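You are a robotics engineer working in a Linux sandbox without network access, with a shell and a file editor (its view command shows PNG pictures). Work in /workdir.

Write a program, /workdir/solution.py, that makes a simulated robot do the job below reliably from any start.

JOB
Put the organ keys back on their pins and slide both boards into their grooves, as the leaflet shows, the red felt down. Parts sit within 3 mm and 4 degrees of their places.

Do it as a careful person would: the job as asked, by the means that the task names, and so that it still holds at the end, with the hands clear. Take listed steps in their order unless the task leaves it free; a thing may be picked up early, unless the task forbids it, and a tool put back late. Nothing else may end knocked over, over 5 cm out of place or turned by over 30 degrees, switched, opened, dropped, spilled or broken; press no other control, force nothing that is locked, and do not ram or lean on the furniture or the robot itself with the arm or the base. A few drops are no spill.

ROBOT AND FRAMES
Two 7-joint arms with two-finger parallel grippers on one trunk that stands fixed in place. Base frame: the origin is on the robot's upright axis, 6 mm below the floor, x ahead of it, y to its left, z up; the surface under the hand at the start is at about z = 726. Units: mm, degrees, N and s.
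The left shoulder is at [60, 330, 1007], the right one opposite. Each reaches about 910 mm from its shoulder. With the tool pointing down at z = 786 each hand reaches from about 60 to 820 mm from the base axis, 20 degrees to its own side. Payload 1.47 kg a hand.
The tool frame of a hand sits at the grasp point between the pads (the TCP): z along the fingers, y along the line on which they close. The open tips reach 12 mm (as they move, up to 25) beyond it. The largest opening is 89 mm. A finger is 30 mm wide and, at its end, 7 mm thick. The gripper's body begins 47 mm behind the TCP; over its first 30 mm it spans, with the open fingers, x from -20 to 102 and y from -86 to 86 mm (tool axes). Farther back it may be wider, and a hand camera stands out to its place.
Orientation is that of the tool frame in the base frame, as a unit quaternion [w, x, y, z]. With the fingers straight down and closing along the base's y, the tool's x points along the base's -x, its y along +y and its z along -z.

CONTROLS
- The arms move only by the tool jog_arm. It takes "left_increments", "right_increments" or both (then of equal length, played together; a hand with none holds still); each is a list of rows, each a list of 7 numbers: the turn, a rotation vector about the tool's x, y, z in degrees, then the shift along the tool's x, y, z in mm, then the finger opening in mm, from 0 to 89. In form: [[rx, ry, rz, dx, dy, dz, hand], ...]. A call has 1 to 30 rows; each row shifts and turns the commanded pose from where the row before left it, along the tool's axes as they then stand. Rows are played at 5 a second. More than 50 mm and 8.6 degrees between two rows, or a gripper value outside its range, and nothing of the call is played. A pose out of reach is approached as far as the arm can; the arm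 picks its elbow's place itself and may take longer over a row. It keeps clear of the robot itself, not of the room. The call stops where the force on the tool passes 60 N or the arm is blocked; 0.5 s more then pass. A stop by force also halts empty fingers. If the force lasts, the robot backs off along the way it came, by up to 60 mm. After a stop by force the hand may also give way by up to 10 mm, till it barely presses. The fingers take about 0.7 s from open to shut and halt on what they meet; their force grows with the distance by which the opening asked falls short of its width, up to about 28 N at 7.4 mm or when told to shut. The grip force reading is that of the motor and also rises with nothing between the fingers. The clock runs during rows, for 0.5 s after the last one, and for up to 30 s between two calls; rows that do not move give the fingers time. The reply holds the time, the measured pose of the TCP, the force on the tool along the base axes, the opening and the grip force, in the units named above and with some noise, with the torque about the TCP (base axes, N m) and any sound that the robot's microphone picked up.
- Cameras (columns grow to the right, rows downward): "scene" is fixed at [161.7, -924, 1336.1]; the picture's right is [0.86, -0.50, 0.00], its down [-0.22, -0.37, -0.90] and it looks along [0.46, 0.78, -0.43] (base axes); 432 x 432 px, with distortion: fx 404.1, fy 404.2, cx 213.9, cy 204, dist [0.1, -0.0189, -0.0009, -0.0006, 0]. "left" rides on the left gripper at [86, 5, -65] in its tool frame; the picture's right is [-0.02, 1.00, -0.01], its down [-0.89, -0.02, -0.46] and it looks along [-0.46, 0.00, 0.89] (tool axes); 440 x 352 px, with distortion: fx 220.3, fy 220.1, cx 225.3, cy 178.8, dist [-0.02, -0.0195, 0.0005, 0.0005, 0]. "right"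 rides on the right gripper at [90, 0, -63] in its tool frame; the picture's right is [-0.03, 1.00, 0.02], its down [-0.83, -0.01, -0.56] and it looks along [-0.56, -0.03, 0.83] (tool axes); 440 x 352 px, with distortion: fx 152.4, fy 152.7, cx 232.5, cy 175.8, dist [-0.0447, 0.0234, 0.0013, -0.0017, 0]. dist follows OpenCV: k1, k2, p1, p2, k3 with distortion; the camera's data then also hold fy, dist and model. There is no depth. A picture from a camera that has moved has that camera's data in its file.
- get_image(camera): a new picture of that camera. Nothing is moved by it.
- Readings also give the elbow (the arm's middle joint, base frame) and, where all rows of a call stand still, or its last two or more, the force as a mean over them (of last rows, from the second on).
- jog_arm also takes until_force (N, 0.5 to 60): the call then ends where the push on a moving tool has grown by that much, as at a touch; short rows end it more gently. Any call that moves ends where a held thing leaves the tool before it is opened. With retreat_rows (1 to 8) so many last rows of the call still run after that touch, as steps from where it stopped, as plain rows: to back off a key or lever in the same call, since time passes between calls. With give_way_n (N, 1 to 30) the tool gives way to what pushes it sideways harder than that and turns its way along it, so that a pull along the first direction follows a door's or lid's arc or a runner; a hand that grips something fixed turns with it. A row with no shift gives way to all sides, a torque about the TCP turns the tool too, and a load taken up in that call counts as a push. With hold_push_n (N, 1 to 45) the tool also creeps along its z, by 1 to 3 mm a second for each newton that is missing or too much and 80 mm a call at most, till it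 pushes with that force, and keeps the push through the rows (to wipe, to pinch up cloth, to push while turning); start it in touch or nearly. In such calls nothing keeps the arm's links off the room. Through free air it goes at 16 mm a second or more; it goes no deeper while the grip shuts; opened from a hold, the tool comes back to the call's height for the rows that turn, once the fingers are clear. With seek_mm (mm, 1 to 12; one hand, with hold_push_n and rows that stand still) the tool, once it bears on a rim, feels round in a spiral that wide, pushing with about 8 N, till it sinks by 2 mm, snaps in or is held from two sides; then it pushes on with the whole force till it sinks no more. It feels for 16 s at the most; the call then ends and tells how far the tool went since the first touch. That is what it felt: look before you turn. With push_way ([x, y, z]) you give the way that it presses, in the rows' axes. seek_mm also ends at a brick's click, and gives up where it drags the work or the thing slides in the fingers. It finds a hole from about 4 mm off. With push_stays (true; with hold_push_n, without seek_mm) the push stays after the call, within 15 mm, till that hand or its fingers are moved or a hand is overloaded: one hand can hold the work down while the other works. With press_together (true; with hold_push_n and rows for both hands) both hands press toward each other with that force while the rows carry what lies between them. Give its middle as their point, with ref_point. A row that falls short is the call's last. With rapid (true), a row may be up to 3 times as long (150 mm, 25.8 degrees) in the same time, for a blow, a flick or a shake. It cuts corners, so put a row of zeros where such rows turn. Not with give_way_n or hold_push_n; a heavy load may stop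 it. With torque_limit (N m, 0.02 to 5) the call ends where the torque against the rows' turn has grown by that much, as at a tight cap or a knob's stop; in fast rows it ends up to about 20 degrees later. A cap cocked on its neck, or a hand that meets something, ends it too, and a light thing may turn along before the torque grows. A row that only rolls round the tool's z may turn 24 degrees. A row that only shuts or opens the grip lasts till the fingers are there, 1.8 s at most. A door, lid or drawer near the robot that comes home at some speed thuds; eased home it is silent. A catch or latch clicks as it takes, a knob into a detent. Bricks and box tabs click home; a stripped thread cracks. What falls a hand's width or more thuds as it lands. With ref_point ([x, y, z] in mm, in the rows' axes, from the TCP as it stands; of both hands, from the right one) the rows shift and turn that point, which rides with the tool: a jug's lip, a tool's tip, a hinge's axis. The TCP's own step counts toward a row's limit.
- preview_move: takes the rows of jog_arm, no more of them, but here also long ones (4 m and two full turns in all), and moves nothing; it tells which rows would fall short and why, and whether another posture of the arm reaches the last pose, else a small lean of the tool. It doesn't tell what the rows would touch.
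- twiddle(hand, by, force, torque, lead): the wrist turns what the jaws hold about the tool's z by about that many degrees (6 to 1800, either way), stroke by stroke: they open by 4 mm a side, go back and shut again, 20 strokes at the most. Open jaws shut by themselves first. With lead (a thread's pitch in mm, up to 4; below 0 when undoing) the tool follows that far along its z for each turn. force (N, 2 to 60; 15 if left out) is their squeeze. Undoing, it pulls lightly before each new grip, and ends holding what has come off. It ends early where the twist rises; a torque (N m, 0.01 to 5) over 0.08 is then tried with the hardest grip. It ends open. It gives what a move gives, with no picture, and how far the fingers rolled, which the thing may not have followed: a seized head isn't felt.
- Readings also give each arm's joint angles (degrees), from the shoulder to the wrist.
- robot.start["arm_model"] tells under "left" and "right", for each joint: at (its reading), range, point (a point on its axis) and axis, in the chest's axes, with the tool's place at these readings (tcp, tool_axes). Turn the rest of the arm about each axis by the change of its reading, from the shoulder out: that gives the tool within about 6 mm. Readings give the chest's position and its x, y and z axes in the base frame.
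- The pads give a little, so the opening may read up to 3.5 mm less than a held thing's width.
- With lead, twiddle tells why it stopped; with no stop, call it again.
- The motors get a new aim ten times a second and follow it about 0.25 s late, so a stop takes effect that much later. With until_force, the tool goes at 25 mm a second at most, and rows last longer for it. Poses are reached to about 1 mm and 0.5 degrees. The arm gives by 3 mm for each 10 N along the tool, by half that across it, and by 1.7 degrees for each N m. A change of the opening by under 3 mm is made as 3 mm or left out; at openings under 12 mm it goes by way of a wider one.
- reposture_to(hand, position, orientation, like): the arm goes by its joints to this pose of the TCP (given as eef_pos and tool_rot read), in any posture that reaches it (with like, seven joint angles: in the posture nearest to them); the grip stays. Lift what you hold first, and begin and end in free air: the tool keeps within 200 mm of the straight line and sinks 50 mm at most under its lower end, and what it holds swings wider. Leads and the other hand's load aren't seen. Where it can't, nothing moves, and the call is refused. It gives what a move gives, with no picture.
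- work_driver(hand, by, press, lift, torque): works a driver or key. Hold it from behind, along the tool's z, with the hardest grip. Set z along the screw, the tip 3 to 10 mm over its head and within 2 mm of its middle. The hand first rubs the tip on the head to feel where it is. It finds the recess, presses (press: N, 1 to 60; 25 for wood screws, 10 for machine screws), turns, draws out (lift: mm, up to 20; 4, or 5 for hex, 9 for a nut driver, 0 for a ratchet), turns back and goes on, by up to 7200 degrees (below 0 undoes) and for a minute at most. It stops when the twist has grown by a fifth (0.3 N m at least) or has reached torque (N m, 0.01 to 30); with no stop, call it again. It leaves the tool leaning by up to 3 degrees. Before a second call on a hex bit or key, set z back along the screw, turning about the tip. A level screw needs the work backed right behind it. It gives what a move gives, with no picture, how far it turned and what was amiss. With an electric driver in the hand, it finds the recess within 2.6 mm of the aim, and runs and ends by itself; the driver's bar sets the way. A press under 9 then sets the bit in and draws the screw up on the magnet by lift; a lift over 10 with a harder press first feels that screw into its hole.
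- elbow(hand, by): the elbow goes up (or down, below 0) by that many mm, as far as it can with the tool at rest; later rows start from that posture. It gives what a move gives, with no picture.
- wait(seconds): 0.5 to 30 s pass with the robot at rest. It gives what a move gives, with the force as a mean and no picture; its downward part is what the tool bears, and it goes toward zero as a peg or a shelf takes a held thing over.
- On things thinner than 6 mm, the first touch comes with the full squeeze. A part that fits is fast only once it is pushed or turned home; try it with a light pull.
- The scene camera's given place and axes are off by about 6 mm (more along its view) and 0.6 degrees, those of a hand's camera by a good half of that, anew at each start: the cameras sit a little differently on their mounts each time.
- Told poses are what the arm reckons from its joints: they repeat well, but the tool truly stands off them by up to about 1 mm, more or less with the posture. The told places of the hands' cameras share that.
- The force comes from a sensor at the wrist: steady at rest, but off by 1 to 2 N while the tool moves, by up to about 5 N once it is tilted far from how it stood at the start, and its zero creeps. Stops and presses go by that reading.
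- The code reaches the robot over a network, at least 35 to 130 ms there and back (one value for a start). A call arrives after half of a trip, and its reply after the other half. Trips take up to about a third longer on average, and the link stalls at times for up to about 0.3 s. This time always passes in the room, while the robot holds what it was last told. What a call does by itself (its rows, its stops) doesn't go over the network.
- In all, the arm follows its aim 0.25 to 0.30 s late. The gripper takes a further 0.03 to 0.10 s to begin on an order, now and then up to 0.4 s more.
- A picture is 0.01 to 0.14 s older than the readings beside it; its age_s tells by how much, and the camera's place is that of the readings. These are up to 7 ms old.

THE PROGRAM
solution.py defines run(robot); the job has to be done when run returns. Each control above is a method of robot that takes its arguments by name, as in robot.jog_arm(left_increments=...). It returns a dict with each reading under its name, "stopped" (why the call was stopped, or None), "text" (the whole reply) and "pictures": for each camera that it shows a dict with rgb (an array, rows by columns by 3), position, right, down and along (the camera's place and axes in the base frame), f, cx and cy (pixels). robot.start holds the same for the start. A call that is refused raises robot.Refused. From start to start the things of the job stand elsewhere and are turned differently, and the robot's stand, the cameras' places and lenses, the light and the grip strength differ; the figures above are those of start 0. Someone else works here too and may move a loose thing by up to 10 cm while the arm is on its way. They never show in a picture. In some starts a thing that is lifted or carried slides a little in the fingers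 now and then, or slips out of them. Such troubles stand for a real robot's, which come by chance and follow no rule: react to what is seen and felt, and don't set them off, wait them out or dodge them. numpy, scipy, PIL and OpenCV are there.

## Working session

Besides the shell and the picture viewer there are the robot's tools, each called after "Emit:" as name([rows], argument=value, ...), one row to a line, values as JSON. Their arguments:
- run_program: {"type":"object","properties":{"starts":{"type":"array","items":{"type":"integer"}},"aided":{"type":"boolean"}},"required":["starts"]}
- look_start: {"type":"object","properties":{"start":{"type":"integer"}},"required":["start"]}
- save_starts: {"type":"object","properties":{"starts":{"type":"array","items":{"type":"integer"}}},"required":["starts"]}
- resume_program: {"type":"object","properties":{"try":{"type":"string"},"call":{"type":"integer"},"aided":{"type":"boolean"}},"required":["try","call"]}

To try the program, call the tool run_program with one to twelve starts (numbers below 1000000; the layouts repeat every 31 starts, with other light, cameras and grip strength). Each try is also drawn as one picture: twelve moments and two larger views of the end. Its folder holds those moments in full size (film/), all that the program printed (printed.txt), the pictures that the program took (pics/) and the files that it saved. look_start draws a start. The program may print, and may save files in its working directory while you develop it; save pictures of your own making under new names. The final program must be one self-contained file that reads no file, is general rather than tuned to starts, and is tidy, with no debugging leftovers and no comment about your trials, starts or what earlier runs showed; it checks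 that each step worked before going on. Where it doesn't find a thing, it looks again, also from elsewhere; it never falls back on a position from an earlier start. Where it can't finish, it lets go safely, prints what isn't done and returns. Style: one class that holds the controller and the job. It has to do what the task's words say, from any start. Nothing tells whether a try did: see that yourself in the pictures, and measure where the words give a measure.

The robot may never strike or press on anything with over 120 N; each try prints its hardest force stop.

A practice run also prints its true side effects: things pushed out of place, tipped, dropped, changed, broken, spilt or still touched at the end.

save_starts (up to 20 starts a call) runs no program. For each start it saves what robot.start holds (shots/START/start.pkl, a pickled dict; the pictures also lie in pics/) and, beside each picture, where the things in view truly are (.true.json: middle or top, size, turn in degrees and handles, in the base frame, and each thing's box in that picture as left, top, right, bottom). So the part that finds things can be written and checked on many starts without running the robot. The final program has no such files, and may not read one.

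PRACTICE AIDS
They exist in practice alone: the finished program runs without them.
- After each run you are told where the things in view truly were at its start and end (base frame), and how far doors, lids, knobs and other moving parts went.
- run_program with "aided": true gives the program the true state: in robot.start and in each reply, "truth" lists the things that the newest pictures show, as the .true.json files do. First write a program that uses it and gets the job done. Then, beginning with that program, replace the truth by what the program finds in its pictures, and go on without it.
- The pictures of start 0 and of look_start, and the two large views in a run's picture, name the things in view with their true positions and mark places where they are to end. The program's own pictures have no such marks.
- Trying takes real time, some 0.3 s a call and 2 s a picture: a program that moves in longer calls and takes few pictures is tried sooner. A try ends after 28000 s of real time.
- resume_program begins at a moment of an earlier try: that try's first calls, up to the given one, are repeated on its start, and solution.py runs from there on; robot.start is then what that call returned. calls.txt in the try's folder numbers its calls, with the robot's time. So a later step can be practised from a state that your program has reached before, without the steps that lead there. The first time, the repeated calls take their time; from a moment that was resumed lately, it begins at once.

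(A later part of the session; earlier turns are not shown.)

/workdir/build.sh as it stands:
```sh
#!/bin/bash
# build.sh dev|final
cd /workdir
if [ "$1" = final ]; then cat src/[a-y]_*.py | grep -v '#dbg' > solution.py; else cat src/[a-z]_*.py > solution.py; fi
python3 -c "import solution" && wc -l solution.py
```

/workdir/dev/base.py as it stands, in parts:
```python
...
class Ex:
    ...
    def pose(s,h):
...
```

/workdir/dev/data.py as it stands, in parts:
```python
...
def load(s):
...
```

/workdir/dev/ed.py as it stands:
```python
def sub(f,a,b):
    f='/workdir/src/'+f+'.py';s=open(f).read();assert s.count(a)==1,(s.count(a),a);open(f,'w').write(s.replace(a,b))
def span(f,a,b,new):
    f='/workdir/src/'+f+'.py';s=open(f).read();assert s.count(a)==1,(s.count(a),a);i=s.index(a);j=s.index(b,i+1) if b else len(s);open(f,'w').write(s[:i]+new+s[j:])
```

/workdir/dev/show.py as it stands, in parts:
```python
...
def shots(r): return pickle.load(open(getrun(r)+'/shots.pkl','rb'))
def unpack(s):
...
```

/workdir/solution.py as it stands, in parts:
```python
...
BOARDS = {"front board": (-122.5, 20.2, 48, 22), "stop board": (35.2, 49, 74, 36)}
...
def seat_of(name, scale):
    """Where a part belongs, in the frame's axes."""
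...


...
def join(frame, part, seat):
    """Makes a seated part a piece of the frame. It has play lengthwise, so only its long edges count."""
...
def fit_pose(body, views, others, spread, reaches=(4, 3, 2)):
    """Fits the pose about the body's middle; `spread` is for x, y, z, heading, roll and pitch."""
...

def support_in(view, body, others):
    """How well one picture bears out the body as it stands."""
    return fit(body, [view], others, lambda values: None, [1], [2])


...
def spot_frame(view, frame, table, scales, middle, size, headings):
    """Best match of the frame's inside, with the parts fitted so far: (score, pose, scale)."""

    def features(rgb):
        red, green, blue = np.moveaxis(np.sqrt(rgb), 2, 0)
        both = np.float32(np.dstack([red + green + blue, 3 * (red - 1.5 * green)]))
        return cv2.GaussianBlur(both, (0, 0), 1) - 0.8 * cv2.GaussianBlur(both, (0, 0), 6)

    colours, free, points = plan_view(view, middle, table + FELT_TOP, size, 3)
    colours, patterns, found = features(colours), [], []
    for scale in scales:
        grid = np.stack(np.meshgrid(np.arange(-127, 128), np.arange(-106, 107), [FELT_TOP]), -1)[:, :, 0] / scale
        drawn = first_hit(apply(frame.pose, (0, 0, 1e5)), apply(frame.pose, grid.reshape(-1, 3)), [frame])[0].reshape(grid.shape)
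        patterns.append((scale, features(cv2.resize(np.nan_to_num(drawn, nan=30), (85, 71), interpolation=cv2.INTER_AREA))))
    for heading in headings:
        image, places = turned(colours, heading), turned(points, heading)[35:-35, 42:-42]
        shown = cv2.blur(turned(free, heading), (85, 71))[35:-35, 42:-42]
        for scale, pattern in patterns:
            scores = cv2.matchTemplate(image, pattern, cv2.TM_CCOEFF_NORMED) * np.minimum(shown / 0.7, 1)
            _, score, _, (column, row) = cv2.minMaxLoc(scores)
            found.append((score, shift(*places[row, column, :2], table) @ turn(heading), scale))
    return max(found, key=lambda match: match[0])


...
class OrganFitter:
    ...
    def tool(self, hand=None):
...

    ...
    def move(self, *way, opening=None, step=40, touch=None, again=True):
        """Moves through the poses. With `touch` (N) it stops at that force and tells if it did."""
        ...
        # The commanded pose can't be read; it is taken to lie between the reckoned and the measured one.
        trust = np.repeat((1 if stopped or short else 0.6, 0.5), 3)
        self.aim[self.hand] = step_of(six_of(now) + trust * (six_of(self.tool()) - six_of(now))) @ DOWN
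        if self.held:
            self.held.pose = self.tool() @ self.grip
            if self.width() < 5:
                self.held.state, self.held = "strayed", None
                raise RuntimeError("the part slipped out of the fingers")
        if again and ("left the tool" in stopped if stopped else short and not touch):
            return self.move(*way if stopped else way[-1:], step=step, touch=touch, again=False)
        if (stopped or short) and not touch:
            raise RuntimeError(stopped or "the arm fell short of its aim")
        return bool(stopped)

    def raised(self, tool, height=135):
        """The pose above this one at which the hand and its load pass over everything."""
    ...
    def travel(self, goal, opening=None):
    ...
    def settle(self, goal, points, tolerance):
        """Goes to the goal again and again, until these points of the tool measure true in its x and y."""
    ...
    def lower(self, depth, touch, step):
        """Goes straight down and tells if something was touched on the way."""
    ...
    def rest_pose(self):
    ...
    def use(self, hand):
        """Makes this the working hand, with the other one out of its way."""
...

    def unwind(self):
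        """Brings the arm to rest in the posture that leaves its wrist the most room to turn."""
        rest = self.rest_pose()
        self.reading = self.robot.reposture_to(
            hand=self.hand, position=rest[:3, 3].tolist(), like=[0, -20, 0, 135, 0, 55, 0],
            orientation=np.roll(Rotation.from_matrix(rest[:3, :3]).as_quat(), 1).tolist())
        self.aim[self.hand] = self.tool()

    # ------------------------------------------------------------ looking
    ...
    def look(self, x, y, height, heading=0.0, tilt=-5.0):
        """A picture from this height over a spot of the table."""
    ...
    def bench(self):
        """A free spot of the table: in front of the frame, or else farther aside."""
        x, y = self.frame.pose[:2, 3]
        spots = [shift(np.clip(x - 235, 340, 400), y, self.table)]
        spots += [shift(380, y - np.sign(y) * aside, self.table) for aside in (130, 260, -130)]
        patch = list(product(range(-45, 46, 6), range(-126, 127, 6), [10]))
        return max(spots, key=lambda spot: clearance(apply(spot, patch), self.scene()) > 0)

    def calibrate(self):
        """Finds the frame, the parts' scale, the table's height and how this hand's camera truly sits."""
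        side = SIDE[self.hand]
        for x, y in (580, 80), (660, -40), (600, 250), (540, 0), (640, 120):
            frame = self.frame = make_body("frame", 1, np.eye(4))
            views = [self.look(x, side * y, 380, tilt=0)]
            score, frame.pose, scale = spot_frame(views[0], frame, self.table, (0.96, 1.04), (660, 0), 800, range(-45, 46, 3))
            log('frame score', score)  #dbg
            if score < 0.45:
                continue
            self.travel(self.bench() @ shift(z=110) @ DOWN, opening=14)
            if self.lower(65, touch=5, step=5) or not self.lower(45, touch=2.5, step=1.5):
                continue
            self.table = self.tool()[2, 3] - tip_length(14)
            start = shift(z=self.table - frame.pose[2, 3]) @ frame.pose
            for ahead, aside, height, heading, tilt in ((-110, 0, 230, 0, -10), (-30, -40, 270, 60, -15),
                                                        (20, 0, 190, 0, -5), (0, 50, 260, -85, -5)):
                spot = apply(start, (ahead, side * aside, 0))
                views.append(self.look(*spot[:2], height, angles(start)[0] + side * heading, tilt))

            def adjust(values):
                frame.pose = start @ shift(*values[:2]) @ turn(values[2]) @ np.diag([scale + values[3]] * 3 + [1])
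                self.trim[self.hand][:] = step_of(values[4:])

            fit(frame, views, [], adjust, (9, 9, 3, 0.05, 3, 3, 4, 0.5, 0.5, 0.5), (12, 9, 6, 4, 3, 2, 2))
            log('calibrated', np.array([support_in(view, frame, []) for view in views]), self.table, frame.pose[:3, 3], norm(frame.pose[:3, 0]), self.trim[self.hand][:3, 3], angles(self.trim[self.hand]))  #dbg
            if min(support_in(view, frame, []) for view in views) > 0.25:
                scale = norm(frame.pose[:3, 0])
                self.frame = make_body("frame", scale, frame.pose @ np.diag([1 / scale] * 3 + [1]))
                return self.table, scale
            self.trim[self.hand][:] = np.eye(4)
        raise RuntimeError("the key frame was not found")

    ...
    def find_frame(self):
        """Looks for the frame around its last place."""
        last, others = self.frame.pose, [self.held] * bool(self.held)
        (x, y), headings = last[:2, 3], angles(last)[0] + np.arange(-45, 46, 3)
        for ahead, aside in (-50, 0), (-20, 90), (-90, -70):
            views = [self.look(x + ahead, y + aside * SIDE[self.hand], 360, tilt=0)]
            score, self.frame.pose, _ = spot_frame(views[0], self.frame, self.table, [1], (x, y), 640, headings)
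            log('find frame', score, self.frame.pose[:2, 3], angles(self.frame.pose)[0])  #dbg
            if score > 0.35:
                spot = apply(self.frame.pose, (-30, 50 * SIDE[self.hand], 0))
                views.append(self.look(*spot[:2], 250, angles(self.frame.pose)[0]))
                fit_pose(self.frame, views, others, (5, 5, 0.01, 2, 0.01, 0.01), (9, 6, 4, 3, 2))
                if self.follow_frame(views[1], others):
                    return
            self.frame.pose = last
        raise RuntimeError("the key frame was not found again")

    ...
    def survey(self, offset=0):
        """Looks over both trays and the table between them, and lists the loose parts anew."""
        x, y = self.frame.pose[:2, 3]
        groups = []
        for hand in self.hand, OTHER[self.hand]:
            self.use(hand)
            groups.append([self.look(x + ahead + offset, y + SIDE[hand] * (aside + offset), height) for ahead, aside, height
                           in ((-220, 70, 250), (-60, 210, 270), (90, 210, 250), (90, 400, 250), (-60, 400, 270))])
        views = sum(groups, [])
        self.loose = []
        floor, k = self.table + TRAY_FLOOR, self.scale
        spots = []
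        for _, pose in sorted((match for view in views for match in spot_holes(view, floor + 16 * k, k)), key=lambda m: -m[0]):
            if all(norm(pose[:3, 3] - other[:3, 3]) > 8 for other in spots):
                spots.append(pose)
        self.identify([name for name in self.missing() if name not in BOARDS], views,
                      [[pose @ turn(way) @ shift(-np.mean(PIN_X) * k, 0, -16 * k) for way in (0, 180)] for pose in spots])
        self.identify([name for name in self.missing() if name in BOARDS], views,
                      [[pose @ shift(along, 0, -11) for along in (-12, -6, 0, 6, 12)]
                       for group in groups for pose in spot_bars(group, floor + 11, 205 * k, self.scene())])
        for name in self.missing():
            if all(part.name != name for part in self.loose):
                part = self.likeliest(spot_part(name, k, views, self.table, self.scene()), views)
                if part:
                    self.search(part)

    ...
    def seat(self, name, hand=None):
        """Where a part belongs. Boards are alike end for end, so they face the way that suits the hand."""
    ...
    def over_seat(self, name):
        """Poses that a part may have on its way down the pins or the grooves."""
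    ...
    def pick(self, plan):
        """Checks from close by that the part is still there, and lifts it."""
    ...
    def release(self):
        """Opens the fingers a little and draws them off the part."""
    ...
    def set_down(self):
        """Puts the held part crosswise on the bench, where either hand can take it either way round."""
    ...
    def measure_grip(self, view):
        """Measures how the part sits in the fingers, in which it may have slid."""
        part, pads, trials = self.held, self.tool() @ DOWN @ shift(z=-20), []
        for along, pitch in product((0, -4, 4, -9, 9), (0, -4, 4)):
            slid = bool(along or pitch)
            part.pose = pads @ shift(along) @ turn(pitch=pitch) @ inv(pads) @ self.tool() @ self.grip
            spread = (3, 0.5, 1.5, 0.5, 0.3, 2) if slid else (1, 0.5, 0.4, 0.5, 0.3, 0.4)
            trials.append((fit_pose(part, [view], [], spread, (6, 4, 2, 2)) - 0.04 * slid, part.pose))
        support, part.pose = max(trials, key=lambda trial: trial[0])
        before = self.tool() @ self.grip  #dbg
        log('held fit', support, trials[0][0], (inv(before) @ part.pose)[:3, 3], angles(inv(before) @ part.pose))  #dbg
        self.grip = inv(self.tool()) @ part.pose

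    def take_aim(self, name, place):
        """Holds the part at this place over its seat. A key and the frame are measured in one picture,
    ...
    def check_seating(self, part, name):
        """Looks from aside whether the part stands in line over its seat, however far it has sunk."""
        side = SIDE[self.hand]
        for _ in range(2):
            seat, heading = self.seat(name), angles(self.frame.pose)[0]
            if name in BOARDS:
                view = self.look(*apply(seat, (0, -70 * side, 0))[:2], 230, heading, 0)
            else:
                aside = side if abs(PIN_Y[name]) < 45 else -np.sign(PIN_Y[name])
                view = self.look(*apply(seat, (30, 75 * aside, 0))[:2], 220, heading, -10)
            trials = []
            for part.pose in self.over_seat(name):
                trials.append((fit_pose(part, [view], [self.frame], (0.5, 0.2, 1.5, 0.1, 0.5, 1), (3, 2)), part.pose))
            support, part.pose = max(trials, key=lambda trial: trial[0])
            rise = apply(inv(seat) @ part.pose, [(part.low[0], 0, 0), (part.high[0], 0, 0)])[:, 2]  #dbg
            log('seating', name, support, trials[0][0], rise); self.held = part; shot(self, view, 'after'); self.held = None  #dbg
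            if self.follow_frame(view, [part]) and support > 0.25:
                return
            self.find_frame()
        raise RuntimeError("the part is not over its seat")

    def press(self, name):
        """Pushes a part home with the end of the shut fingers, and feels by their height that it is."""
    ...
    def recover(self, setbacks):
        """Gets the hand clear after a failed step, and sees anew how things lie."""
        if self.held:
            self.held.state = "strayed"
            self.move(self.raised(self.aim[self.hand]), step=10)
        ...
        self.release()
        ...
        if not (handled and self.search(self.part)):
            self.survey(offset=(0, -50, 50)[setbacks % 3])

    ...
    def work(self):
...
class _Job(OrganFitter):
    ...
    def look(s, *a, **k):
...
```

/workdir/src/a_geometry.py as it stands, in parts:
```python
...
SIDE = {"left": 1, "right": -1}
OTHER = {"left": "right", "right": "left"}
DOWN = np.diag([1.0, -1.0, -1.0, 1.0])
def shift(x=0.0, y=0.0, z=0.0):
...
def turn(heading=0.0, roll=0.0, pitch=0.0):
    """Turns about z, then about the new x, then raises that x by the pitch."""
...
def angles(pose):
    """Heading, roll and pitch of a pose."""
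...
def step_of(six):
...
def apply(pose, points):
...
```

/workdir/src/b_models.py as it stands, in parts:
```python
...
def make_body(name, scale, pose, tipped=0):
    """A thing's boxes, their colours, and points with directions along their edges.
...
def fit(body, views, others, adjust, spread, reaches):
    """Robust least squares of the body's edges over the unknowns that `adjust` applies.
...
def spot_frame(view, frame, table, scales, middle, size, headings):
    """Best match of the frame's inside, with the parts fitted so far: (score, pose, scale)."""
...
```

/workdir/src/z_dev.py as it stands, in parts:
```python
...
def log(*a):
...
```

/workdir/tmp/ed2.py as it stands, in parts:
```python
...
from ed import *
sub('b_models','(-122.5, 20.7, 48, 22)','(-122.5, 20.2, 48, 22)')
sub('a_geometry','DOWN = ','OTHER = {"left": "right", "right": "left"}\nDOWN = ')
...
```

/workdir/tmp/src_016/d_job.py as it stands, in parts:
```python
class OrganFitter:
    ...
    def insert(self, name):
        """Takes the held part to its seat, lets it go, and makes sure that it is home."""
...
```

```bash
cd /workdir && W=230 ./S 021 'plan\|guess' | grep -v 'find frame' | awk '/guess/{if(++g%3!=1)next}1' | cut -c1-230
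```

```text
== runs/021_start0
55 plan C# right untouched 0 -> bench cost 12.61 room 3.5 [12.4 9.5 180. 0. 0. ] 14.98
83 guess 15 G# 0.61 270 [360.25 -100.84 731.13] [-119.58 -1.06 0.41]
83 plan C# right strayed 270 -> bench cost 10.61 room 3.5 [12.4 9.5 180. 0. 0. ] 33.95
105 guess 15 G# 0.58 270 [395.94 -34.41 731.17] [-74.96 -0.6 0.31]
105 plan C# right benched 270 -> other hand cost 5.18 room 3.5 [-42. 9.5 0. 0. 0. ] 33.95
107 TROUBLE C# the part is no longer where it was
125 guess 14 G# 0.57 270 [382.39 -118.75 731.34] [-67.92 -3.3 0.28]
125 plan C# right strayed 270 -> bench cost 10.61 room 3.5 [12.4 9.5 0. 0. 0. ] 33.95
147 guess 2 G# 0.61 270 [367.98 -32.99 730.96] [75.17 -2.84 -0.27]
147 plan C# right benched 270 -> other hand cost 4.23 room 3.5 [-42. 9.5 0. 0. 0. ] 33.95
181 guess 1 G# 0.53 0 [381.88 -38.78 739.9 ] [-75.08 1.09 0.49]
181 plan C# left benched 0 -> seat cost 1.53 room 3.5 [-9. 20.48 0. 0. 0. ] 17.48
203 plan D left untouched 0 -> bench cost 10.01 room 3.5 [-9.12 12. 180. 0. 0. ] 20.78
231 guess 11 D 0.65 0 [377.77 -25.6 735.07] [116.03 0.27 -0.28]
231 plan D left strayed 0 -> bench cost 10.01 room 3.5 [-9.12 12. 180. 0. 0. ] 20.78
253 guess 10 D 0.68 0 [382.85 -38.59 734.74] [75.26 0.88 -0.31]
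253 plan D left benched 0 -> seat cost 1.93 room 3.5 [-9. 7.5 0. 0. 0. ] 20.78
260 TROUBLE D the part slipped out of the fingers
278 guess 14 D 0.72 0 [369.55 -36.52 734.87] [85.08 0.18 -0.33]
278 plan D left strayed 0 -> bench cost 10.01 room 3.5 [-9.12 12. 180. 0. 0. ] 20.78
300 guess 6 D 0.69 0 [382.59 -38.49 735.06] [75.14 1.02 -0.43]
300 plan D left benched 0 -> seat cost 1.93 room 3.5 [-9. 7.5 0. 0. 0. ] 20.78
324 plan front board right untouched 0 -> seat cost 6.17 room 3.5 [20. 7.5 180. 10. 0. ] 16.98
355 guess 2 front board 0.67 0 [380.03 -38.84 736.05] [54.88 -0.62 -0.29]
355 plan front board right strayed 0 -> bench cost 10.11 room 3.5 [1.66 12. 0. 0. 0. ] 16.98
382 guess 3 front board 0.7 0 [382.95 -39.84 735.95] [75.06 -0.06 -0.36]
382 plan front board right benched 0 -> seat cost 0.9 room 3.5 [0. 7.5 0. 0. 0. ] 16.98
396 TROUBLE front board the board does not rest on the cheeks
412 guess 2 front board 0.7 0 [382.45 -38.16 736.14] [74.64 -0.38 -0.28]
412 plan front board right benched 0 -> seat cost 0.9 room 3.5 [0. 7.5 0. 0. 0. ] 16.98
426 TROUBLE front board the board does not rest on the cheeks
442 guess 2 front board 0.7 0 [382.37 -39.4 735.99] [-105.12 -0.4 0.4 ]
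442 plan front board right benched 0 -> seat cost 0.9 room 3.5 [0. 7.5 180. 0. 0. ] 16.98
456 TROUBLE front board the board does not rest on the cheeks
472 guess 3 front board 0.69 0 [382.8 -38.28 736.21] [75.18 -0.2 -0.36]
472 plan front board right benched 0 -> seat cost 0.9 room 3.5 [0. 7.5 0. 0. 0. ] 16.98
482 TROUBLE front board the part slipped out of the fingers
500 guess 2 front board 0.76 90 [410.39 -26.99 730.96] [73.24 2.25 -0.16]
500 plan front board right strayed 90 -> bench cost 10.61 room 3.5 [1.66 9.5 0. 0. 0. ] 26.97
510 TROUBLE front board the part slipped out of the fingers
528 guess 0 front board 0.7 90 [411.41 -27.47 731. ] [-106.93 -1.16 0.42]
528 plan front board right strayed 90 -> bench cost 10.61 room 3.5 [1.66 9.5 180. 0. 0. ] 26.97
553 guess 2 front board 0.71 90 [370.92 -41.75 730.94] [-74.75 -1.39 0.56]
553 plan front board right benched 90 -> other hand cost 5.3 room 3.5 [-72. 9.5 180. 0. 0. ] 26.97
588 guess 5 front board 0.56 0 [383.76 -39.23 737.1 ] [-74.7 0.12 -0.06]
588 plan front board left benched 0 -> seat cost 0.9 room 3.5 [0. 7.5 0. 0. 0. ] 16.98
602 TROUBLE front board the board does not rest on the cheeks
618 guess 4 front board 0.62 0 [382.46 -40. 736.59] [-75.08 -0.23 0.2 ]
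618 plan front board left benched 0 -> seat cost 0.9 room 3.5 [0. 7.5 0. 0. 0. ] 16.98
632 TROUBLE front board the board does not rest on the cheeks
648 guess 4 front board 0.62 0 [382.83 -38.85 736.83] [104.75 0.2 -0.25]
648 plan front board left benched 0 -> seat cost 0.9 room 3.5 [0. 7.5 180. 0. 0. ] 16.98
663 TROUBLE front board the board does not rest on the cheeks
663 EXC .py", line 1276, in _work job.install(name) ~~~~~~~~~~~^^^^^^ File "solution.py", line 1183, in install raise RuntimeError(f"{name}: {trouble or 'it could not be taken the right way'}") RuntimeError: front board: the board
663 END clock 1267.9 real 1070.66 cpu 178.0
== runs/021_start3
70 guess 32 A# 0.53 90 [841.47 91. 722.94] [93.92 -8.3 -0.07]
80 guess 33 A# 0.36 0 [631.11 212.9 753.81] [162.07 0.52 4.54]
80 plan C# right untouched 0 -> seat cost 3.53 room 3.5 [-9. 19.44 0. 0. 0. ] 16.48
108 guess 1 C# 0.55 90 [361.06 -49.13 723.04] [60.12 1.14 0.13]
108 plan C# right strayed 90 -> bench cost 10.72 room 3.5 [17.32 9.5 0. 0. 0. ] 31.64
130 guess 1 C# 0.55 90 [354.32 -23.14 723.1 ] [74.47 1.4 0.12]
130 plan C# left benched 90 -> other hand cost 7.66 room 3.5 [-42. 9.5 0. 0. 0. ] 31.64
163 guess 6 C# 0.5 0 [339.77 -20.48 730.65] [74.52 1.14 0.91]
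163 plan C# right benched 0 -> seat cost 1.53 room 3.5 [-9. 19.44 0. 0. 0. ] 16.48
193 plan D left untouched 0 -> bench cost 13.88 room 3.5 [14.93 12. 180. 0. 0. ] 19.51
195 EXC , touch=touch, again=False) ~~~~~~~~~^^^^^^^^^^^^^^^^^^^^^^^^^^^^^^^^^^^^^^^^^^^^^^^^^^^^^^^^^^^^^^^^^^^^ File "solution.py", line 645, in move raise RuntimeError(stopped or "the arm fell short of its aim") RuntimeError: t
195 END clock 395.7 real 337.6 cpu 70.12
== runs/021_start6
55 plan C# right untouched 0 -> bench cost 12.53 room 3.5 [14.48 9.5 180. 0. 0. ] 14.65
83 guess 0 D# 0.54 0 [373.94 -62.89 733.55] [-124.09 -1.06 0.5 ]
83 plan C# right strayed 0 -> bench cost 10.53 room 3.5 [14.48 9.5 180. 0. 0. ] 14.65
105 guess 4 D# 0.58 0 [399.11 -5.55 733.68] [-75.12 0.6 0.45]
105 plan C# left benched 0 -> seat cost 4.16 room 3.5 [-9. 20.04 0. 5. 0. ] 17.06
133 plan D left untouched 0 -> bench cost 10.25 room 3.5 [-5.3 12. 180. 0. 0. ] 20.24
161 guess 24 D 0.72 0 [393.71 6.49 728.71] [116.61 0.91 -0.15]
161 plan D left strayed 0 -> bench cost 10.25 room 3.5 [-5.3 12. 180. 0. 0. ] 20.24
183 guess 28 D 0.72 0 [399.81 -6.98 728.79] [75.1 0.26 -0.28]
183 plan D left benched 0 -> seat cost 2.73 room 3.5 [-9. 7.5 0. 5. 0. ] 20.24
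207 plan front board right untouched 0 -> seat cost 2.9 room 3.5 [0. 7.5 180. 0. 0. ] 16.58
220 EXC , touch=touch, again=False) ~~~~~~~~~^^^^^^^^^^^^^^^^^^^^^^^^^^^^^^^^^^^^^^^^^^^^^^^^^^^^^^^^^^^^^^^^^^^^ File "solution.py", line 645, in move raise RuntimeError(stopped or "the arm fell short of its aim") RuntimeError: t
220 END clock 445.0 real 369.06 cpu 63.41
```

```bash
cd /workdir && W=200 ./L 0 392 397 a; grep -a levelled runs/021_start0/log.txt; echo; W=200 ./L 3 0 70 | cut -c1-120; grep -a -E '^19[2-5] ' runs/021_start3/log.txt | grep ' mv ' | cut -c1-260; grep -a -E '^2(18|19|20) ' runs/021_start6/log.txt | grep ' mv '| cut -c1-260
```

```text
392 mv r [497.8 -15.78 852.68 79.13 0 0.04] err [-0.3 -0.42 -0.68 0 0.01 0.13] w 11.9 F [0.1, -0.5, -1.0] [0.1, 0.02, 0.0]
393 frame fit 0.44 [-0.07 0.27] -0.11
394 mv r [493.9 -14.51 822.74 79.02 0 0.03] err [0.2 0.41 0.96 0.1 0.03 0.29] w 11.9 F [0.1, -0.4, -0.8] [0.06, 0.02, 0.0]
395 frame fit 0.39 [0.14 0.1 ] -0.01
396 mv r [494.02 -14.27 791.32 79.08 0.02 0.18] err [2.48 -0.83 0.48 0.05 -0.4 0.1 ] w 11.9 F [4.7, -0.1, 0.0] [0.06, -0.07, 0.11]
396 levelled [-0.04 1.21 -20.94] [0.12 -0.38 0.25]
396 TROUBLE front board the board does not rest on the cheeks
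397 mv r [495.51 -14.77 860.8 79.1 -0.18 0.23] err [-1.51 -0.03 -1.1 0.03 0.26 -0.32] w 11.9 F [0.0, -0.4, -1.2] [0.08, 0.01, 0.01]
396 levelled [-0.04 1.21 -20.94] [0.12 -0.38 0.25]
426 levelled [-0.38 2.71 -15.79] [-0.51 -0.26 -0.42]
456 levelled [-0.72 1.45 -22.08] [-0.06 -0.46 0.19]
602 levelled [-0.57 -1.2 -22.11] [0.13 0.47 -0.02]
632 levelled [-0.34 -1.29 -22.07] [0.14 0.31 -0.2 ]
663 levelled [-0.21 -1.17 -20.68] [0.07 0.42 0.01]

5 frame score 0.61
18 calibrated [0.59 0.13 0.1 0.06 0.1 ] 718.8 [617.72 -13.17 718.8 ] 0.89 [-14.05 -7.37 15.97] [1.26 -1.8 -1.72]
20 frame score 0.51
33 calibrated [0.69 0.64 0.62 0.58 0.65] 718.6 [531.11 -18.46 718.6 ] 0.92 [1.53 1.27 -2.92] [-0.09 -0.04 0.02]
36 frame score 0.52
49 calibrated [0.4 0.34 0.41 0.35 0.4 ] 718.1 [528.3 -30.72 718.1 ] 0.92 [-0.93 -1.44 2.06] [0.14 0.06 0.17]
70 found G 0.66 [626.03 407.13 723.75] [3.72 0 -0.01]
70 found C 0.73 [615.72 366.47 723.91] [-179.76 0 -0.02]
70 found D 0.79 [622.7 255.25 723.47] [160.2 0 -0.03]
70 found C' 0.5 [665.54 -473.45 724.94] [-176.52 0.01 0 ]
70 found A 0.77 [595.31 223.54 723.11] [-17.67 0 -0.03]
70 found C# 0.44 [638.44 -340.69 723.8 ] [8.56 0 0.01]
70 found E 0.71 [617.64 332.53 723.63] [-173.93 0.01 -0.03]
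70 found F 0.76 [602.53 162.15 723.6 ] [160.63 0 -0.01]
70 found D# 0.41 [664.63 -197.45 723.52] [-162.27 0 0 ]
70 found B 0.58 [669.07 -414.22 724.15] [-174.82 0 0 ]
70 found F# 0.45 [665.02 -299.15 722.98] [-175.88 0 -0.01]
70 found G# 0.52 [709.61 -364.81 723.48] [-172.63 0 0.01]
70 found stop board 0.37 [670.48 -237.58 723.79] [8.54 0 -0.03]
70 found front board 0.81 [780.6 242.82 723.04] [79.24 0 -0.01]
70 guess 32 A# 0.53 90 [841.47 91 722.94] [93.92 -8.3 -0.07]
70 guess 19 A# 0.26 180 [583.16 352.72 738.97] [-179.96 11.66 -0.41]
70 guess 8 A# 0.21 180 [632.85 -405.55 742.59] [5.26 -1.03 -0.74]
192 mv r [619.07 36.09 816.65 80.96 -0. 0. ] err [0.63 -3.89 0.55 -0.93 0.04 0.48] w 0.0 F [0.1, 0.5, 0.1] [-0.08, 0.0, 0.01] q [175 -84 -89 66 -84 92 -18] None
193 mv r [619.45 33.75 772.22 80.49 0.02 0.24] err [1.35 -1.15 12.28 -0.47 0.02 0.24] w 0.0 F [0.2, 0.1, 0.3] [-0.04, 0.02, 0.0] q [175 -86 -91 67 -86 89 -18] stopped in row 17 (right hand): the force on the tool changed by as much as was asked; the commanded 
194 mv r [620.8 32.6 853.35 80.26 0.03 0.36] err [0.1 -1.3 -22.75 -0.64 -0.06 0.21] w 0.0 F [0.1, 0.0, 0.3] [0.0, -0.01, 0.0] q [175 -82 -89 65 -83 93 -18] None
195 mv r [620.8 32.6 853.35 80.26 0.03 0.36] err [-0.1 -2.1 -15.65 -0.64 -0.06 0.21] w 0.0 F [0.2, 0.4, -0.1] [-0.05, 0.02, -0.01] q [175 -81 -89 65 -82 93 -18] None
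218 mv r [669.25 -186.61 783.95 -3.44 0. 0.1 ] err [-0.35 0.51 0.15 0. 0. 0.01] w 11.7 F [0.0, 0.0, -0.4] [0.0, 0.0, -0.01] q [161 -52 -135 85 -40 59 38] None
219 mv r [379.97 4.44 781.53 60. -55. 0.12] err [28.13 -18.74 34.67 -5.99 5.4 -0.18] w 11.7 F [0.1, 0.9, 0.1] [-0.07, 0.04, -0.11] q [175 -85 -89 122 -112 131 54] None
220 mv r [379.97 4.44 781.53 60. -55. 0.12] err [27.73 -18.04 34.07 -5.88 5.51 -0.18] w 11.7 F [0.4, 1.0, 0.1] [-0.07, 0.08, -0.13] q [175 -87 -88 122 -114 133 53] None
```

```bash
cd /workdir && grep -a shot runs/021_start0/log.txt | awk '$1>=155 && $1<=165 || $1>=390 && $1<=396' | tr '\n' ';'; python3 dev/show.py 021_start3 1 $(grep -a shot runs/021_start3/log.txt | awk '$1>=48 && $1<=70 {print $3}' | tail -10 | head -9)
```

```text
159 shot 49 pass;393 shot 111 aim;395 shot 112 aim;
```

View /workdir/tmp/a.png

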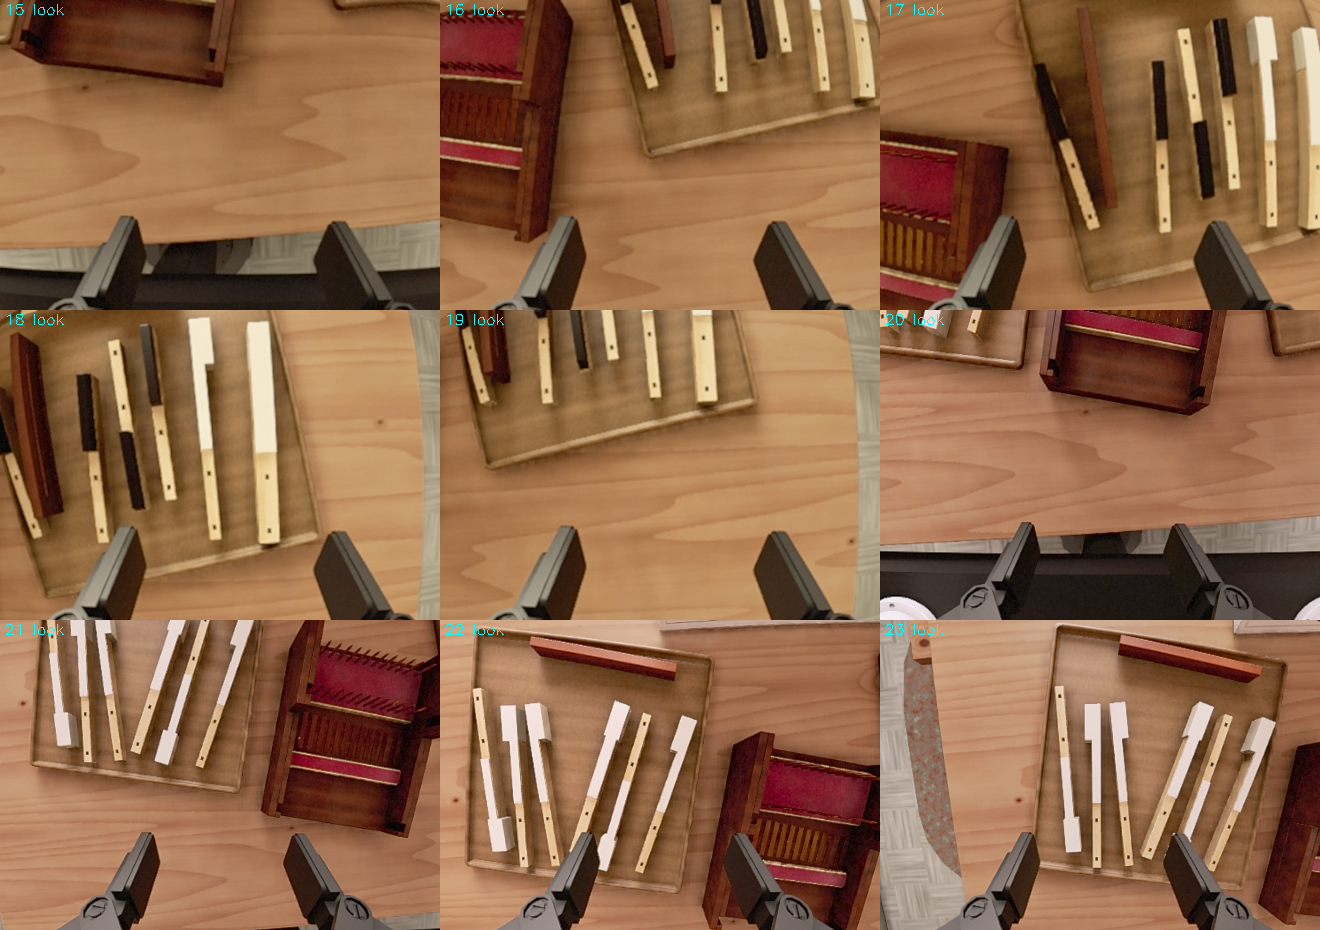

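```bash
cd /workdir && cat > dev/q.py <<'EOF'
import sys,re,glob,numpy as np
for f in sorted(sum([glob.glob(f'/workdir/runs/{r}*/log.txt') for r in sys.argv[1:]],[])):
    for h in 'lr':
        Q=np.array([[int(x) for x in m.split()] for m in re.findall(r' mv %s .*? q \[([^]]*)\]'%h,open(f,errors='ignore').read())])
        print(f[14:-8],h,Q.min(0),Q.max(0))
EOF
python3 dev/q.py 016 021; python3 - <<'EOF'
import pickle
s=pickle.load(open('/workdir/shots/0/start.pkl','rb'))
for h in 'left','right':
    m=s['arm_model'][h]; print({k:(v if k in('range',) else None) for k,v in m.items()} if 'range' in m else [j['range'] for j in m['joints']])
EOF
grep -a ' mv r' runs/021_start6/log.txt | sed -e 's/err.* q / q /' -e 's/\.[0-9]*//g' | awk '$1>=55' | cut -c1-90 | awk 'NR%3==0' | head -24
```

```text
016_start2 l [-155  -58   14   63  -60   20  -74] [ 37  44 154 158  42  75 118]
016_start2 r [-163  -73   -9   57  -65    4  -94] [ 35  60 155 154  77  77 120]
016_start4 l [-146  -34   18   39  -89   11  -46] [ 46  82 154 143   1 103 121]
016_start4 r [-168  -81  -10   51  -44   21 -135] [ 20  39 157 168  80  81 113]
016_start5 l [-160  -69   12   39  -61    8  -41] [ 45  66 153 154  41  93 151]
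016_start5 r [-160  -69   -9   59  -67   15 -127] [ 20  69 162 165  68  74 146]
021_start0 l [-146  -46   10   41  -73   21  -80] [ 52  68 150 163  85  86 135]
021_start0 r [-153  -98  -89   51 -108    8  -74] [172  79 153 181  86 111 172]
021_start3 l [-156  -72   17   38  -76   14  -60] [ 36  62 164 164  87  78 125]
021_start3 r [-172  -86 -119   65  -86    3  -55] [175  55 174 174  55  93 135]
021_start6 l [-155  -72  -10   39  -51   14  -80] [ 56  69 150 172  51  83 130]
021_start6 r [-143  -87 -137   40 -114   11  -72] [175  61 148 180  53 133 115]
{'at': None, 'range': [[-175.0, 175.0], [-116.0, 118.0], [-175.0, 175.0], [-3.0, 181.0], [-175.0, 175.0], [-95.0, 178.0], [-175.0, 175.0]], 'point': None, 'axis': None, 'slides': None, 'tcp': None, 'tool_axes': None}
{'at': None, 'range': [[-175.0, 175.0], [-116.0, 118.0], [-175.0, 175.0], [-3.0, 181.0], [-175.0, 175.0], [-95.0, 178.0], [-175.0, 175.0]], 'point': None, 'axis': None, 'slides': None, 'tcp': None, 'tool_axes': None}
60 mv r [678 -305 800 -3 0 -0]  q [-142 -51 130 86 42 61 -17] None
63 mv r [679 -305 788 -3 -0 -0]  q [-142 -53 131 86 43 60 -18] None
66 mv r [397 -57 782 60 54 0]  q [-134 -42 148 103 53 93 -72] None
70 mv r [630 1 977 -4 3 33]  q [18 20 17 100 -40 37 67] None
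76 mv r [250 -143 850 -4 3 28]  q [48 -46 12 180 -29 31 87] None
82 mv r [250 36 850 -4 3 28]  q [35 -4 36 145 -44 35 114] None
87 mv r [384 -49 795 55 1 -0]  q [38 9 2 136 1 33 -16] None
90 mv r [383 -49 782 55 0 -0]  q [41 11 0 137 1 31 -16] None
93 mv r [395 10 762 104 0 -0]  q [37 21 7 126 -4 32 -56] None
96 mv r [351 1 850 -4 3 28]  q [33 -1 20 144 -53 28 105] None
102 mv r [441 91 850 -4 3 28]  q [37 19 16 118 -52 35 99] None
210 mv r [658 -252 835 81 3 23 ]  q [135 -50 -122 95 -21 52 -67] None
215 mv r [669 -186 796 -3 0 -0 ]  q [161 -51 -135 84 -38 59 38] None
218 mv r [669 -186 783 -3 0 0 ]  q [161 -52 -135 85 -40 59 38] None
```

```bash
cd /workdir && cat > tmp/c1.py <<'EOF'
import sys; sys.path.insert(0,'/workdir/dev')
from show import *
S=shots('021_start3')[10:15]
V=[unpack(s)[0] for s in S];T=S[-1]['table']
trim=np.eye(4)
for v in V:v.trim=trim
frame=make_body('frame',1,np.eye(4))
for scales in (.96,1.04),(.92,.96,1,1.04,1.08):
  frame.pose=np.eye(4);trim[:]=np.eye(4)
  sc,P,scale=spot_frame(V[0],frame,S[0]['table'],scales,(660,0),800,range(-45,46,3));print(sc,P[:3,3],angles(P),scale)
  for dy in 0,-10,10:
    start=shift(z=T-P[2,3])@P@shift(y=dy);trim[:]=np.eye(4)
    def adjust(values):
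        frame.pose = start @ shift(*values[:2]) @ turn(values[2]) @ np.diag([scale + values[3]] * 3 + [1]); trim[:] = step_of(values[4:])
    adjust(np.zeros(10))
    s=fit(frame, V, [], adjust, (9, 9, 3, 0.05, 3, 3, 4, 0.5, 0.5, 0.5), (12, 9, 6, 4, 3, 2, 2));print(dy,s,frame.pose[:3,3],norm(frame.pose[:3,0]),trim[:3,3])
EOF
python3 tmp/c1.py; grep -a -h calibrated runs/0[12]*/log.txt | sed 's/.*\] \(0\.[89][0-9]*\|1\.[0-9]*\) \[.*/\1/' | sort | uniq -c | tr '\n' ';'; grep -a 'find frame\|frame fit' runs/021_start3/log.txt
```

```text
0.5240713953971863 [526.06 -34.66 718.6 ] [-9.  0. -0.] 0.96
0 0.39065008920154215 [528.3  -30.72 718.1 ] 0.9164123572322724 [-0.93 -1.45  2.06]
-10 0.3343133845574677 [526.37 -42.95 718.1 ] 0.9159060589157326 [-0.81 -1.22  2.04]
10 0.5570674632980116 [530.35 -18.38 718.1 ] 0.9198017147449853 [-1.2  -1.59  2.22]
0.6720223426818848 [526.06 -34.66 718.6 ] [-9.  0. -0.] 0.92
0 0.39061862560781535 [528.3  -30.72 718.1 ] 0.9164168642542628 [-0.93 -1.45  2.06]
-10 0.3338469201664817 [526.37 -42.95 718.1 ] 0.9159059371881662 [-0.81 -1.22  2.04]
10 0.5570913830868958 [530.36 -18.38 718.1 ] 0.9197831167918896 [-1.2  -1.6   2.23]
      1 0.89;      2 0.92;      4 0.94;      5 0.95;      5 0.96;     10 1.0;      1 1.03;      1 1.04;96 find frame 0.72 [527.99 -20.63] -8.99
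98 frame fit 0.52 [-0.08 -0.19] 0.01
172 frame fit 0.49 [0.53 0.73] -0.19
174 frame fit 0.47 [-0.11 0.21] -0.05
181 frame fit 0.47 [0.2 -0.36] 0.15
```

```bash
cd /workdir && cat > tmp/ed4.py <<'EOF'
import sys; sys.path.insert(0,'dev')
from ed import *
sub('d_job','''        if again and ("left the tool"''','''        if again and len(way) > 1 and np.abs(self.reading[f"{self.hand}_joint angles"][::2]).max() > 168:
            log('WOUND UP')  #dbg
            self.move(self.raised(self.aim[self.hand], 220), self.rest_pose(), again=False)
            self.unwind()
            return self.move(self.raised(way[-1], 220), way[-1], step=step, again=False)
        if again and ("left the tool"''')
span('d_job','    def unwind(','        self.aim[self.hand] = self.tool()','''    def unwind(self):
        """Brings the arm into the posture that leaves its joints the most room to turn."""
        pose = shift(570, 360 * SIDE[self.hand], 990) @ DOWN
        self.reading = self.robot.reposture_to(
            hand=self.hand, position=pose[:3, 3].tolist(), like=[0, 20, 0, 100, 0, 60, 0],
            orientation=np.roll(Rotation.from_matrix(pose[:3, :3]).as_quat(), 1).tolist())
        log('unwound', self.reading[f"{self.hand}_joint angles"])  #dbg
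''')
sub('d_job','(0.96, 1.04), (660, 0)','(0.93, 1, 1.07), (660, 0)')
span('d_job','            start = shift(z=self.table - frame.pose[2, 3]) @ frame.pose','            log(\'calibrated\'','''            rough = shift(z=self.table - frame.pose[2, 3]) @ frame.pose
            for ahead, aside, height, heading, tilt in ((-110, 0, 230, 0, -10), (-30, -40, 270, 60, -15),
                                                        (20, 0, 190, 0, -5), (0, 50, 260, -85, -5)):
                spot = apply(rough, (ahead, side * aside, 0))
                views.append(self.look(*spot[:2], height, angles(rough)[0] + side * heading, tilt))

            def adjust(values):
                frame.pose = start @ shift(*values[:2]) @ turn(values[2]) @ np.diag([scale + values[3]] * 3 + [1])
                self.trim[self.hand][:] = step_of(values[4:])

            trials = []
            for start in lookalikes(rough):
                adjust(np.zeros(10))
                support = fit(frame, views, [], adjust, (9, 9, 3, 0.05, 3, 3, 4, 0.5, 0.5, 0.5), (12, 9, 6, 4, 3, 2, 2))
                trials.append((support, frame.pose, self.trim[self.hand].copy()))
            _, frame.pose, self.trim[self.hand][:] = best_of(trials)
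            log('trials', np.array([t[0] for t in trials]))  #dbg
''')
sub('d_job','''                fit_pose(self.frame, views, others, (5, 5, 0.01, 2, 0.01, 0.01), (9, 6, 4, 3, 2))
''','''                fit_best(self.frame, lookalikes(self.frame.pose), views, others, (5, 5, 0.01, 2, 0.01, 0.01), (9, 6, 4, 3, 2))
''')
span('d_job','''            trials = []
            for part.pose in self.over_seat(name):''','            rise =','''            support = fit_best(part, self.over_seat(name), [view], [self.frame], (0.5, 0.2, 1.5, 0.1, 0.5, 1), (3, 2))
''')
sub('d_job',"support, trials[0][0], rise)","support, rise)")
sub('d_job',"max(trials, key=lambda trial: trial[0])","best_of(trials)")
sub('b_models','''def support_in(''','''def fit_best(body, starts, *how):
    """Fits the pose from each of these starts, and keeps the best."""
    support, body.pose = best_of([(fit_pose(body, *how), body.pose) for body.pose in starts])
    return support


def lookalikes(pose):
    """Poses of the frame that are easily mistaken for each other, as its pins stand at even steps."""
    return [pose @ shift(y=aside) for aside in (0, -12, 12, -24, 24)]


def support_in(''')
sub('b_models','max(found, key=lambda match: match[0])','best_of(found)')
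open('src/a_geometry.py','a').write('''

def best_of(entries):
    """The entry with the highest score, which is its first item."""
    return max(entries, key=lambda entry: entry[0])
''')
span('d_job','''        x, y = self.frame.pose[:2, 3]
        groups = []''','        views = sum(groups','''        x, y = np.clip(self.frame.pose[0, 3], 670, 720) + offset, self.frame.pose[1, 3]
        groups = []
        for hand in self.hand, OTHER[self.hand]:
            self.use(hand)
            groups.append([self.look(x + ahead, y + SIDE[hand] * (aside + offset), height) for ahead, aside, height
                           in ((-250, 70, 250), (-70, 210, 270), (80, 210, 250), (80, 400, 250), (-70, 400, 270))])
''')
sub('d_job','(0, -50, 50)[setbacks % 3]','(25, -40, 60)[setbacks % 3]')
EOF
python3 tmp/ed4.py && cat > tmp/e3.py <<'EOF'

def _work(job):
    for name in ['front board','stop board']:
        while True:
            plan=job.plan([p for p in job.loose if p.name==name],name)
            job.pick(plan)
            if plan.target=='seat': break
            job.set_down()
        ends,entry=job.entry(name)
        job.take_aim(name, shift(z=job.scale * (88 - BOARDS[name][1])))
        for along,aside,heading,pitch in [(0,0,0,0),(0,2,0,0),(0,-2,0,0),(0,0,1.2,0),(1.5,0,0,0),(-1.5,0,0,0),(3,0,0,0),(-3,0,0,0),(0,0,0,3),(2,1,0,-3),(4.5,0,0,0),(-4.5,0,0,0),(0,6,0,0),(0,0,0,0)]:
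            job.take_aim(name,shift(z=entry+10))
            mouth=job.seat(name)@shift(z=entry)
            job.settle(mouth@shift(along,aside,4+2*abs(pitch))@turn(heading,0,pitch)@inv(job.grip),apply(job.grip,ends),.7)
            t=job.lower(16+2*abs(pitch),touch=4,step=1.2)
            log('TRY',name,(along,aside,heading,pitch),t,apply(inv(mouth)@job.held.pose,ends).ravel(),job.reading[job.hand+'_ft_force'])
            if t:
                t=job.lower(12+(inv(mouth)@job.held.pose)[2,3],touch=8,step=1.2)
                log('TRY   more',t,apply(inv(mouth)@job.held.pose,ends).ravel(),job.reading[job.hand+'_ft_force'])
        job.release(); job.check_seating(job.part,name); job.press(name)
        join(job.frame, job.part, seat_of(name, job.scale))
    job.travel(job.rest_pose(),opening=89)
_Job.work=_work
EOF
./build.sh dev && cat tmp/e3.py >> solution.py
```

```text
1290 solution.py
```

Emit:
run_program(starts=[3,7])

```text
start 3: the program ran to its end; ended at 352 s after 185 calls; force stops 0; side effects: none; picture: runs/022_start3/film.png
truly, at the start (base frame, mm): key frame middle [623.0, -21.0, 752.0], turned -99.0 degrees; white organ key middle [608.0, 371.0, 732.0], turned 90.0 degrees; black organ key middle [637.0, -207.0, 737.0], turned 108.0 degrees; white organ key middle [615.0, 258.0, 732.0], turned 70.0 degrees; black organ key middle [680.0, -370.0, 737.0], turned 97.0 degrees; white organ key middle [663.0, -421.0, 732.0], turned 95.0 degrees; white organ key middle [597.0, 169.0, 732.0], turned 71.0 degrees; black organ key middle [636.0, -302.0, 737.0], turned 94.0 degrees; white organ key middle [632.0, 406.0, 732.0], turned -86.0 degrees; black organ key middle [669.0, -337.0, 737.0], turned -82.0 degrees; white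 organ key middle [602.0, 223.0, 732.0], turned -108.0 degrees; black organ key middle [811.0, -300.0, 737.0], turned 5.0 degrees; white organ key middle [610.0, 327.0, 732.0], turned 96.0 degrees; white organ key middle [659.0, -476.0, 732.0], turned 93.0 degrees; low front board middle [779.0, 243.0, 734.0], turned -101.0 degrees; felted stop board middle [672.0, -238.0, 740.0], turned 8.0 degrees
truly, at the end (base frame, mm): key frame middle [534.0, -43.0, 752.0], turned -105.0 degrees; white organ key middle [608.0, 371.0, 732.0], turned 90.0 degrees; black organ key middle [637.0, -207.0, 737.0], turned 108.0 degrees; white organ key middle [615.0, 258.0, 732.0], turned 70.0 degrees; black organ key middle [680.0, -370.0, 737.0], turned 97.0 degrees; white organ key middle [663.0, -421.0, 732.0], turned 95.0 degrees; white organ key middle [597.0, 169.0, 732.0], turned 71.0 degrees; black organ key middle [636.0, -302.0, 737.0], turned 94.0 degrees; white organ key middle [632.0, 406.0, 732.0], turned -86.0 degrees; black organ key middle [669.0, -337.0, 737.0], turned -82.0 degrees; white organ key middle [602.0, 223.0, 732.0], turned -108.0 degrees; black organ key middle [811.0, -300.0, 737.0], turned 5.0 degrees; white organ key middle [610.0, 327.0, 732.0], turned 96.0 degrees; white organ key middle [659.0, -476.0, 732.0], turned 93.0 degrees; low front board middle [425.0, -15.0, 747.0], turned 75.0 degrees; felted stop board middle [672.0, -238.0, 740.0], turned 8.0 degrees
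EXC

start 7: the program ran to its end; ended at 422 s after 236 calls; force stops 0; side effects: none; picture: runs/022_start7/film.png
truly, at the start (base frame, mm): key frame middle [662.0, 13.0, 756.0], turned -96.0 degrees; white organ key middle [651.0, 409.0, 736.0], turned 68.0 degrees; black organ key middle [759.0, -274.0, 741.0], turned -169.0 degrees; white organ key middle [628.0, 301.0, 736.0], turned 70.0 degrees; black organ key middle [636.0, -231.0, 741.0], turned 99.0 degrees; white organ key middle [641.0, -389.0, 736.0], turned 103.0 degrees; white organ key middle [596.0, 224.0, 736.0], turned 77.0 degrees; black organ key middle [638.0, -267.0, 741.0], turned 100.0 degrees; white organ key middle [660.0, 450.0, 736.0], turned 77.0 degrees; black organ key middle [635.0, -308.0, 741.0], turned -83.0 degrees; white organ key middle [605.0, 266.0, 736.0], turned -104.0 degrees; black organ key middle [655.0, -342.0, 741.0], turned 103.0 degrees; white organ key middle [633.0, 354.0, 736.0], turned -105.0 degrees; white organ key middle [658.0, -429.0, 736.0], turned 98.0 degrees; low front board middle [611.0, -202.0, 738.0], turned 11.0 degrees; felted stop board middle [770.0, 276.0, 744.0], turned 81.0 degrees
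truly, at the end (base frame, mm): key frame middle [662.0, 10.0, 756.0], turned -96.0 degrees; white organ key middle [651.0, 409.0, 736.0], turned 68.0 degrees; black organ key middle [759.0, -274.0, 741.0], turned -169.0 degrees; white organ key middle [628.0, 300.0, 736.0], turned 70.0 degrees; black organ key middle [636.0, -231.0, 741.0], turned 99.0 degrees; white organ key middle [641.0, -389.0, 736.0], turned 103.0 degrees; white organ key middle [596.0, 224.0, 736.0], turned 77.0 degrees; black organ key middle [638.0, -267.0, 741.0], turned 100.0 degrees; white organ key middle [660.0, 450.0, 736.0], turned 77.0 degrees; black organ key middle [635.0, -308.0, 741.0], turned -83.0 degrees; white organ key middle [605.0, 266.0, 736.0], turned -104.0 degrees; black organ key middle [655.0, -342.0, 741.0], turned 103.0 degrees; white organ key middle [633.0, 354.0, 736.0], turned -105.0 degrees; white organ key middle [658.0, -429.0, 736.0], turned 98.0 degrees; low front board middle [546.0, 22.0, 750.0], turned 84.0 degrees; felted stop board middle [695.0, 7.0, 785.0], turned -96.0 degrees
```

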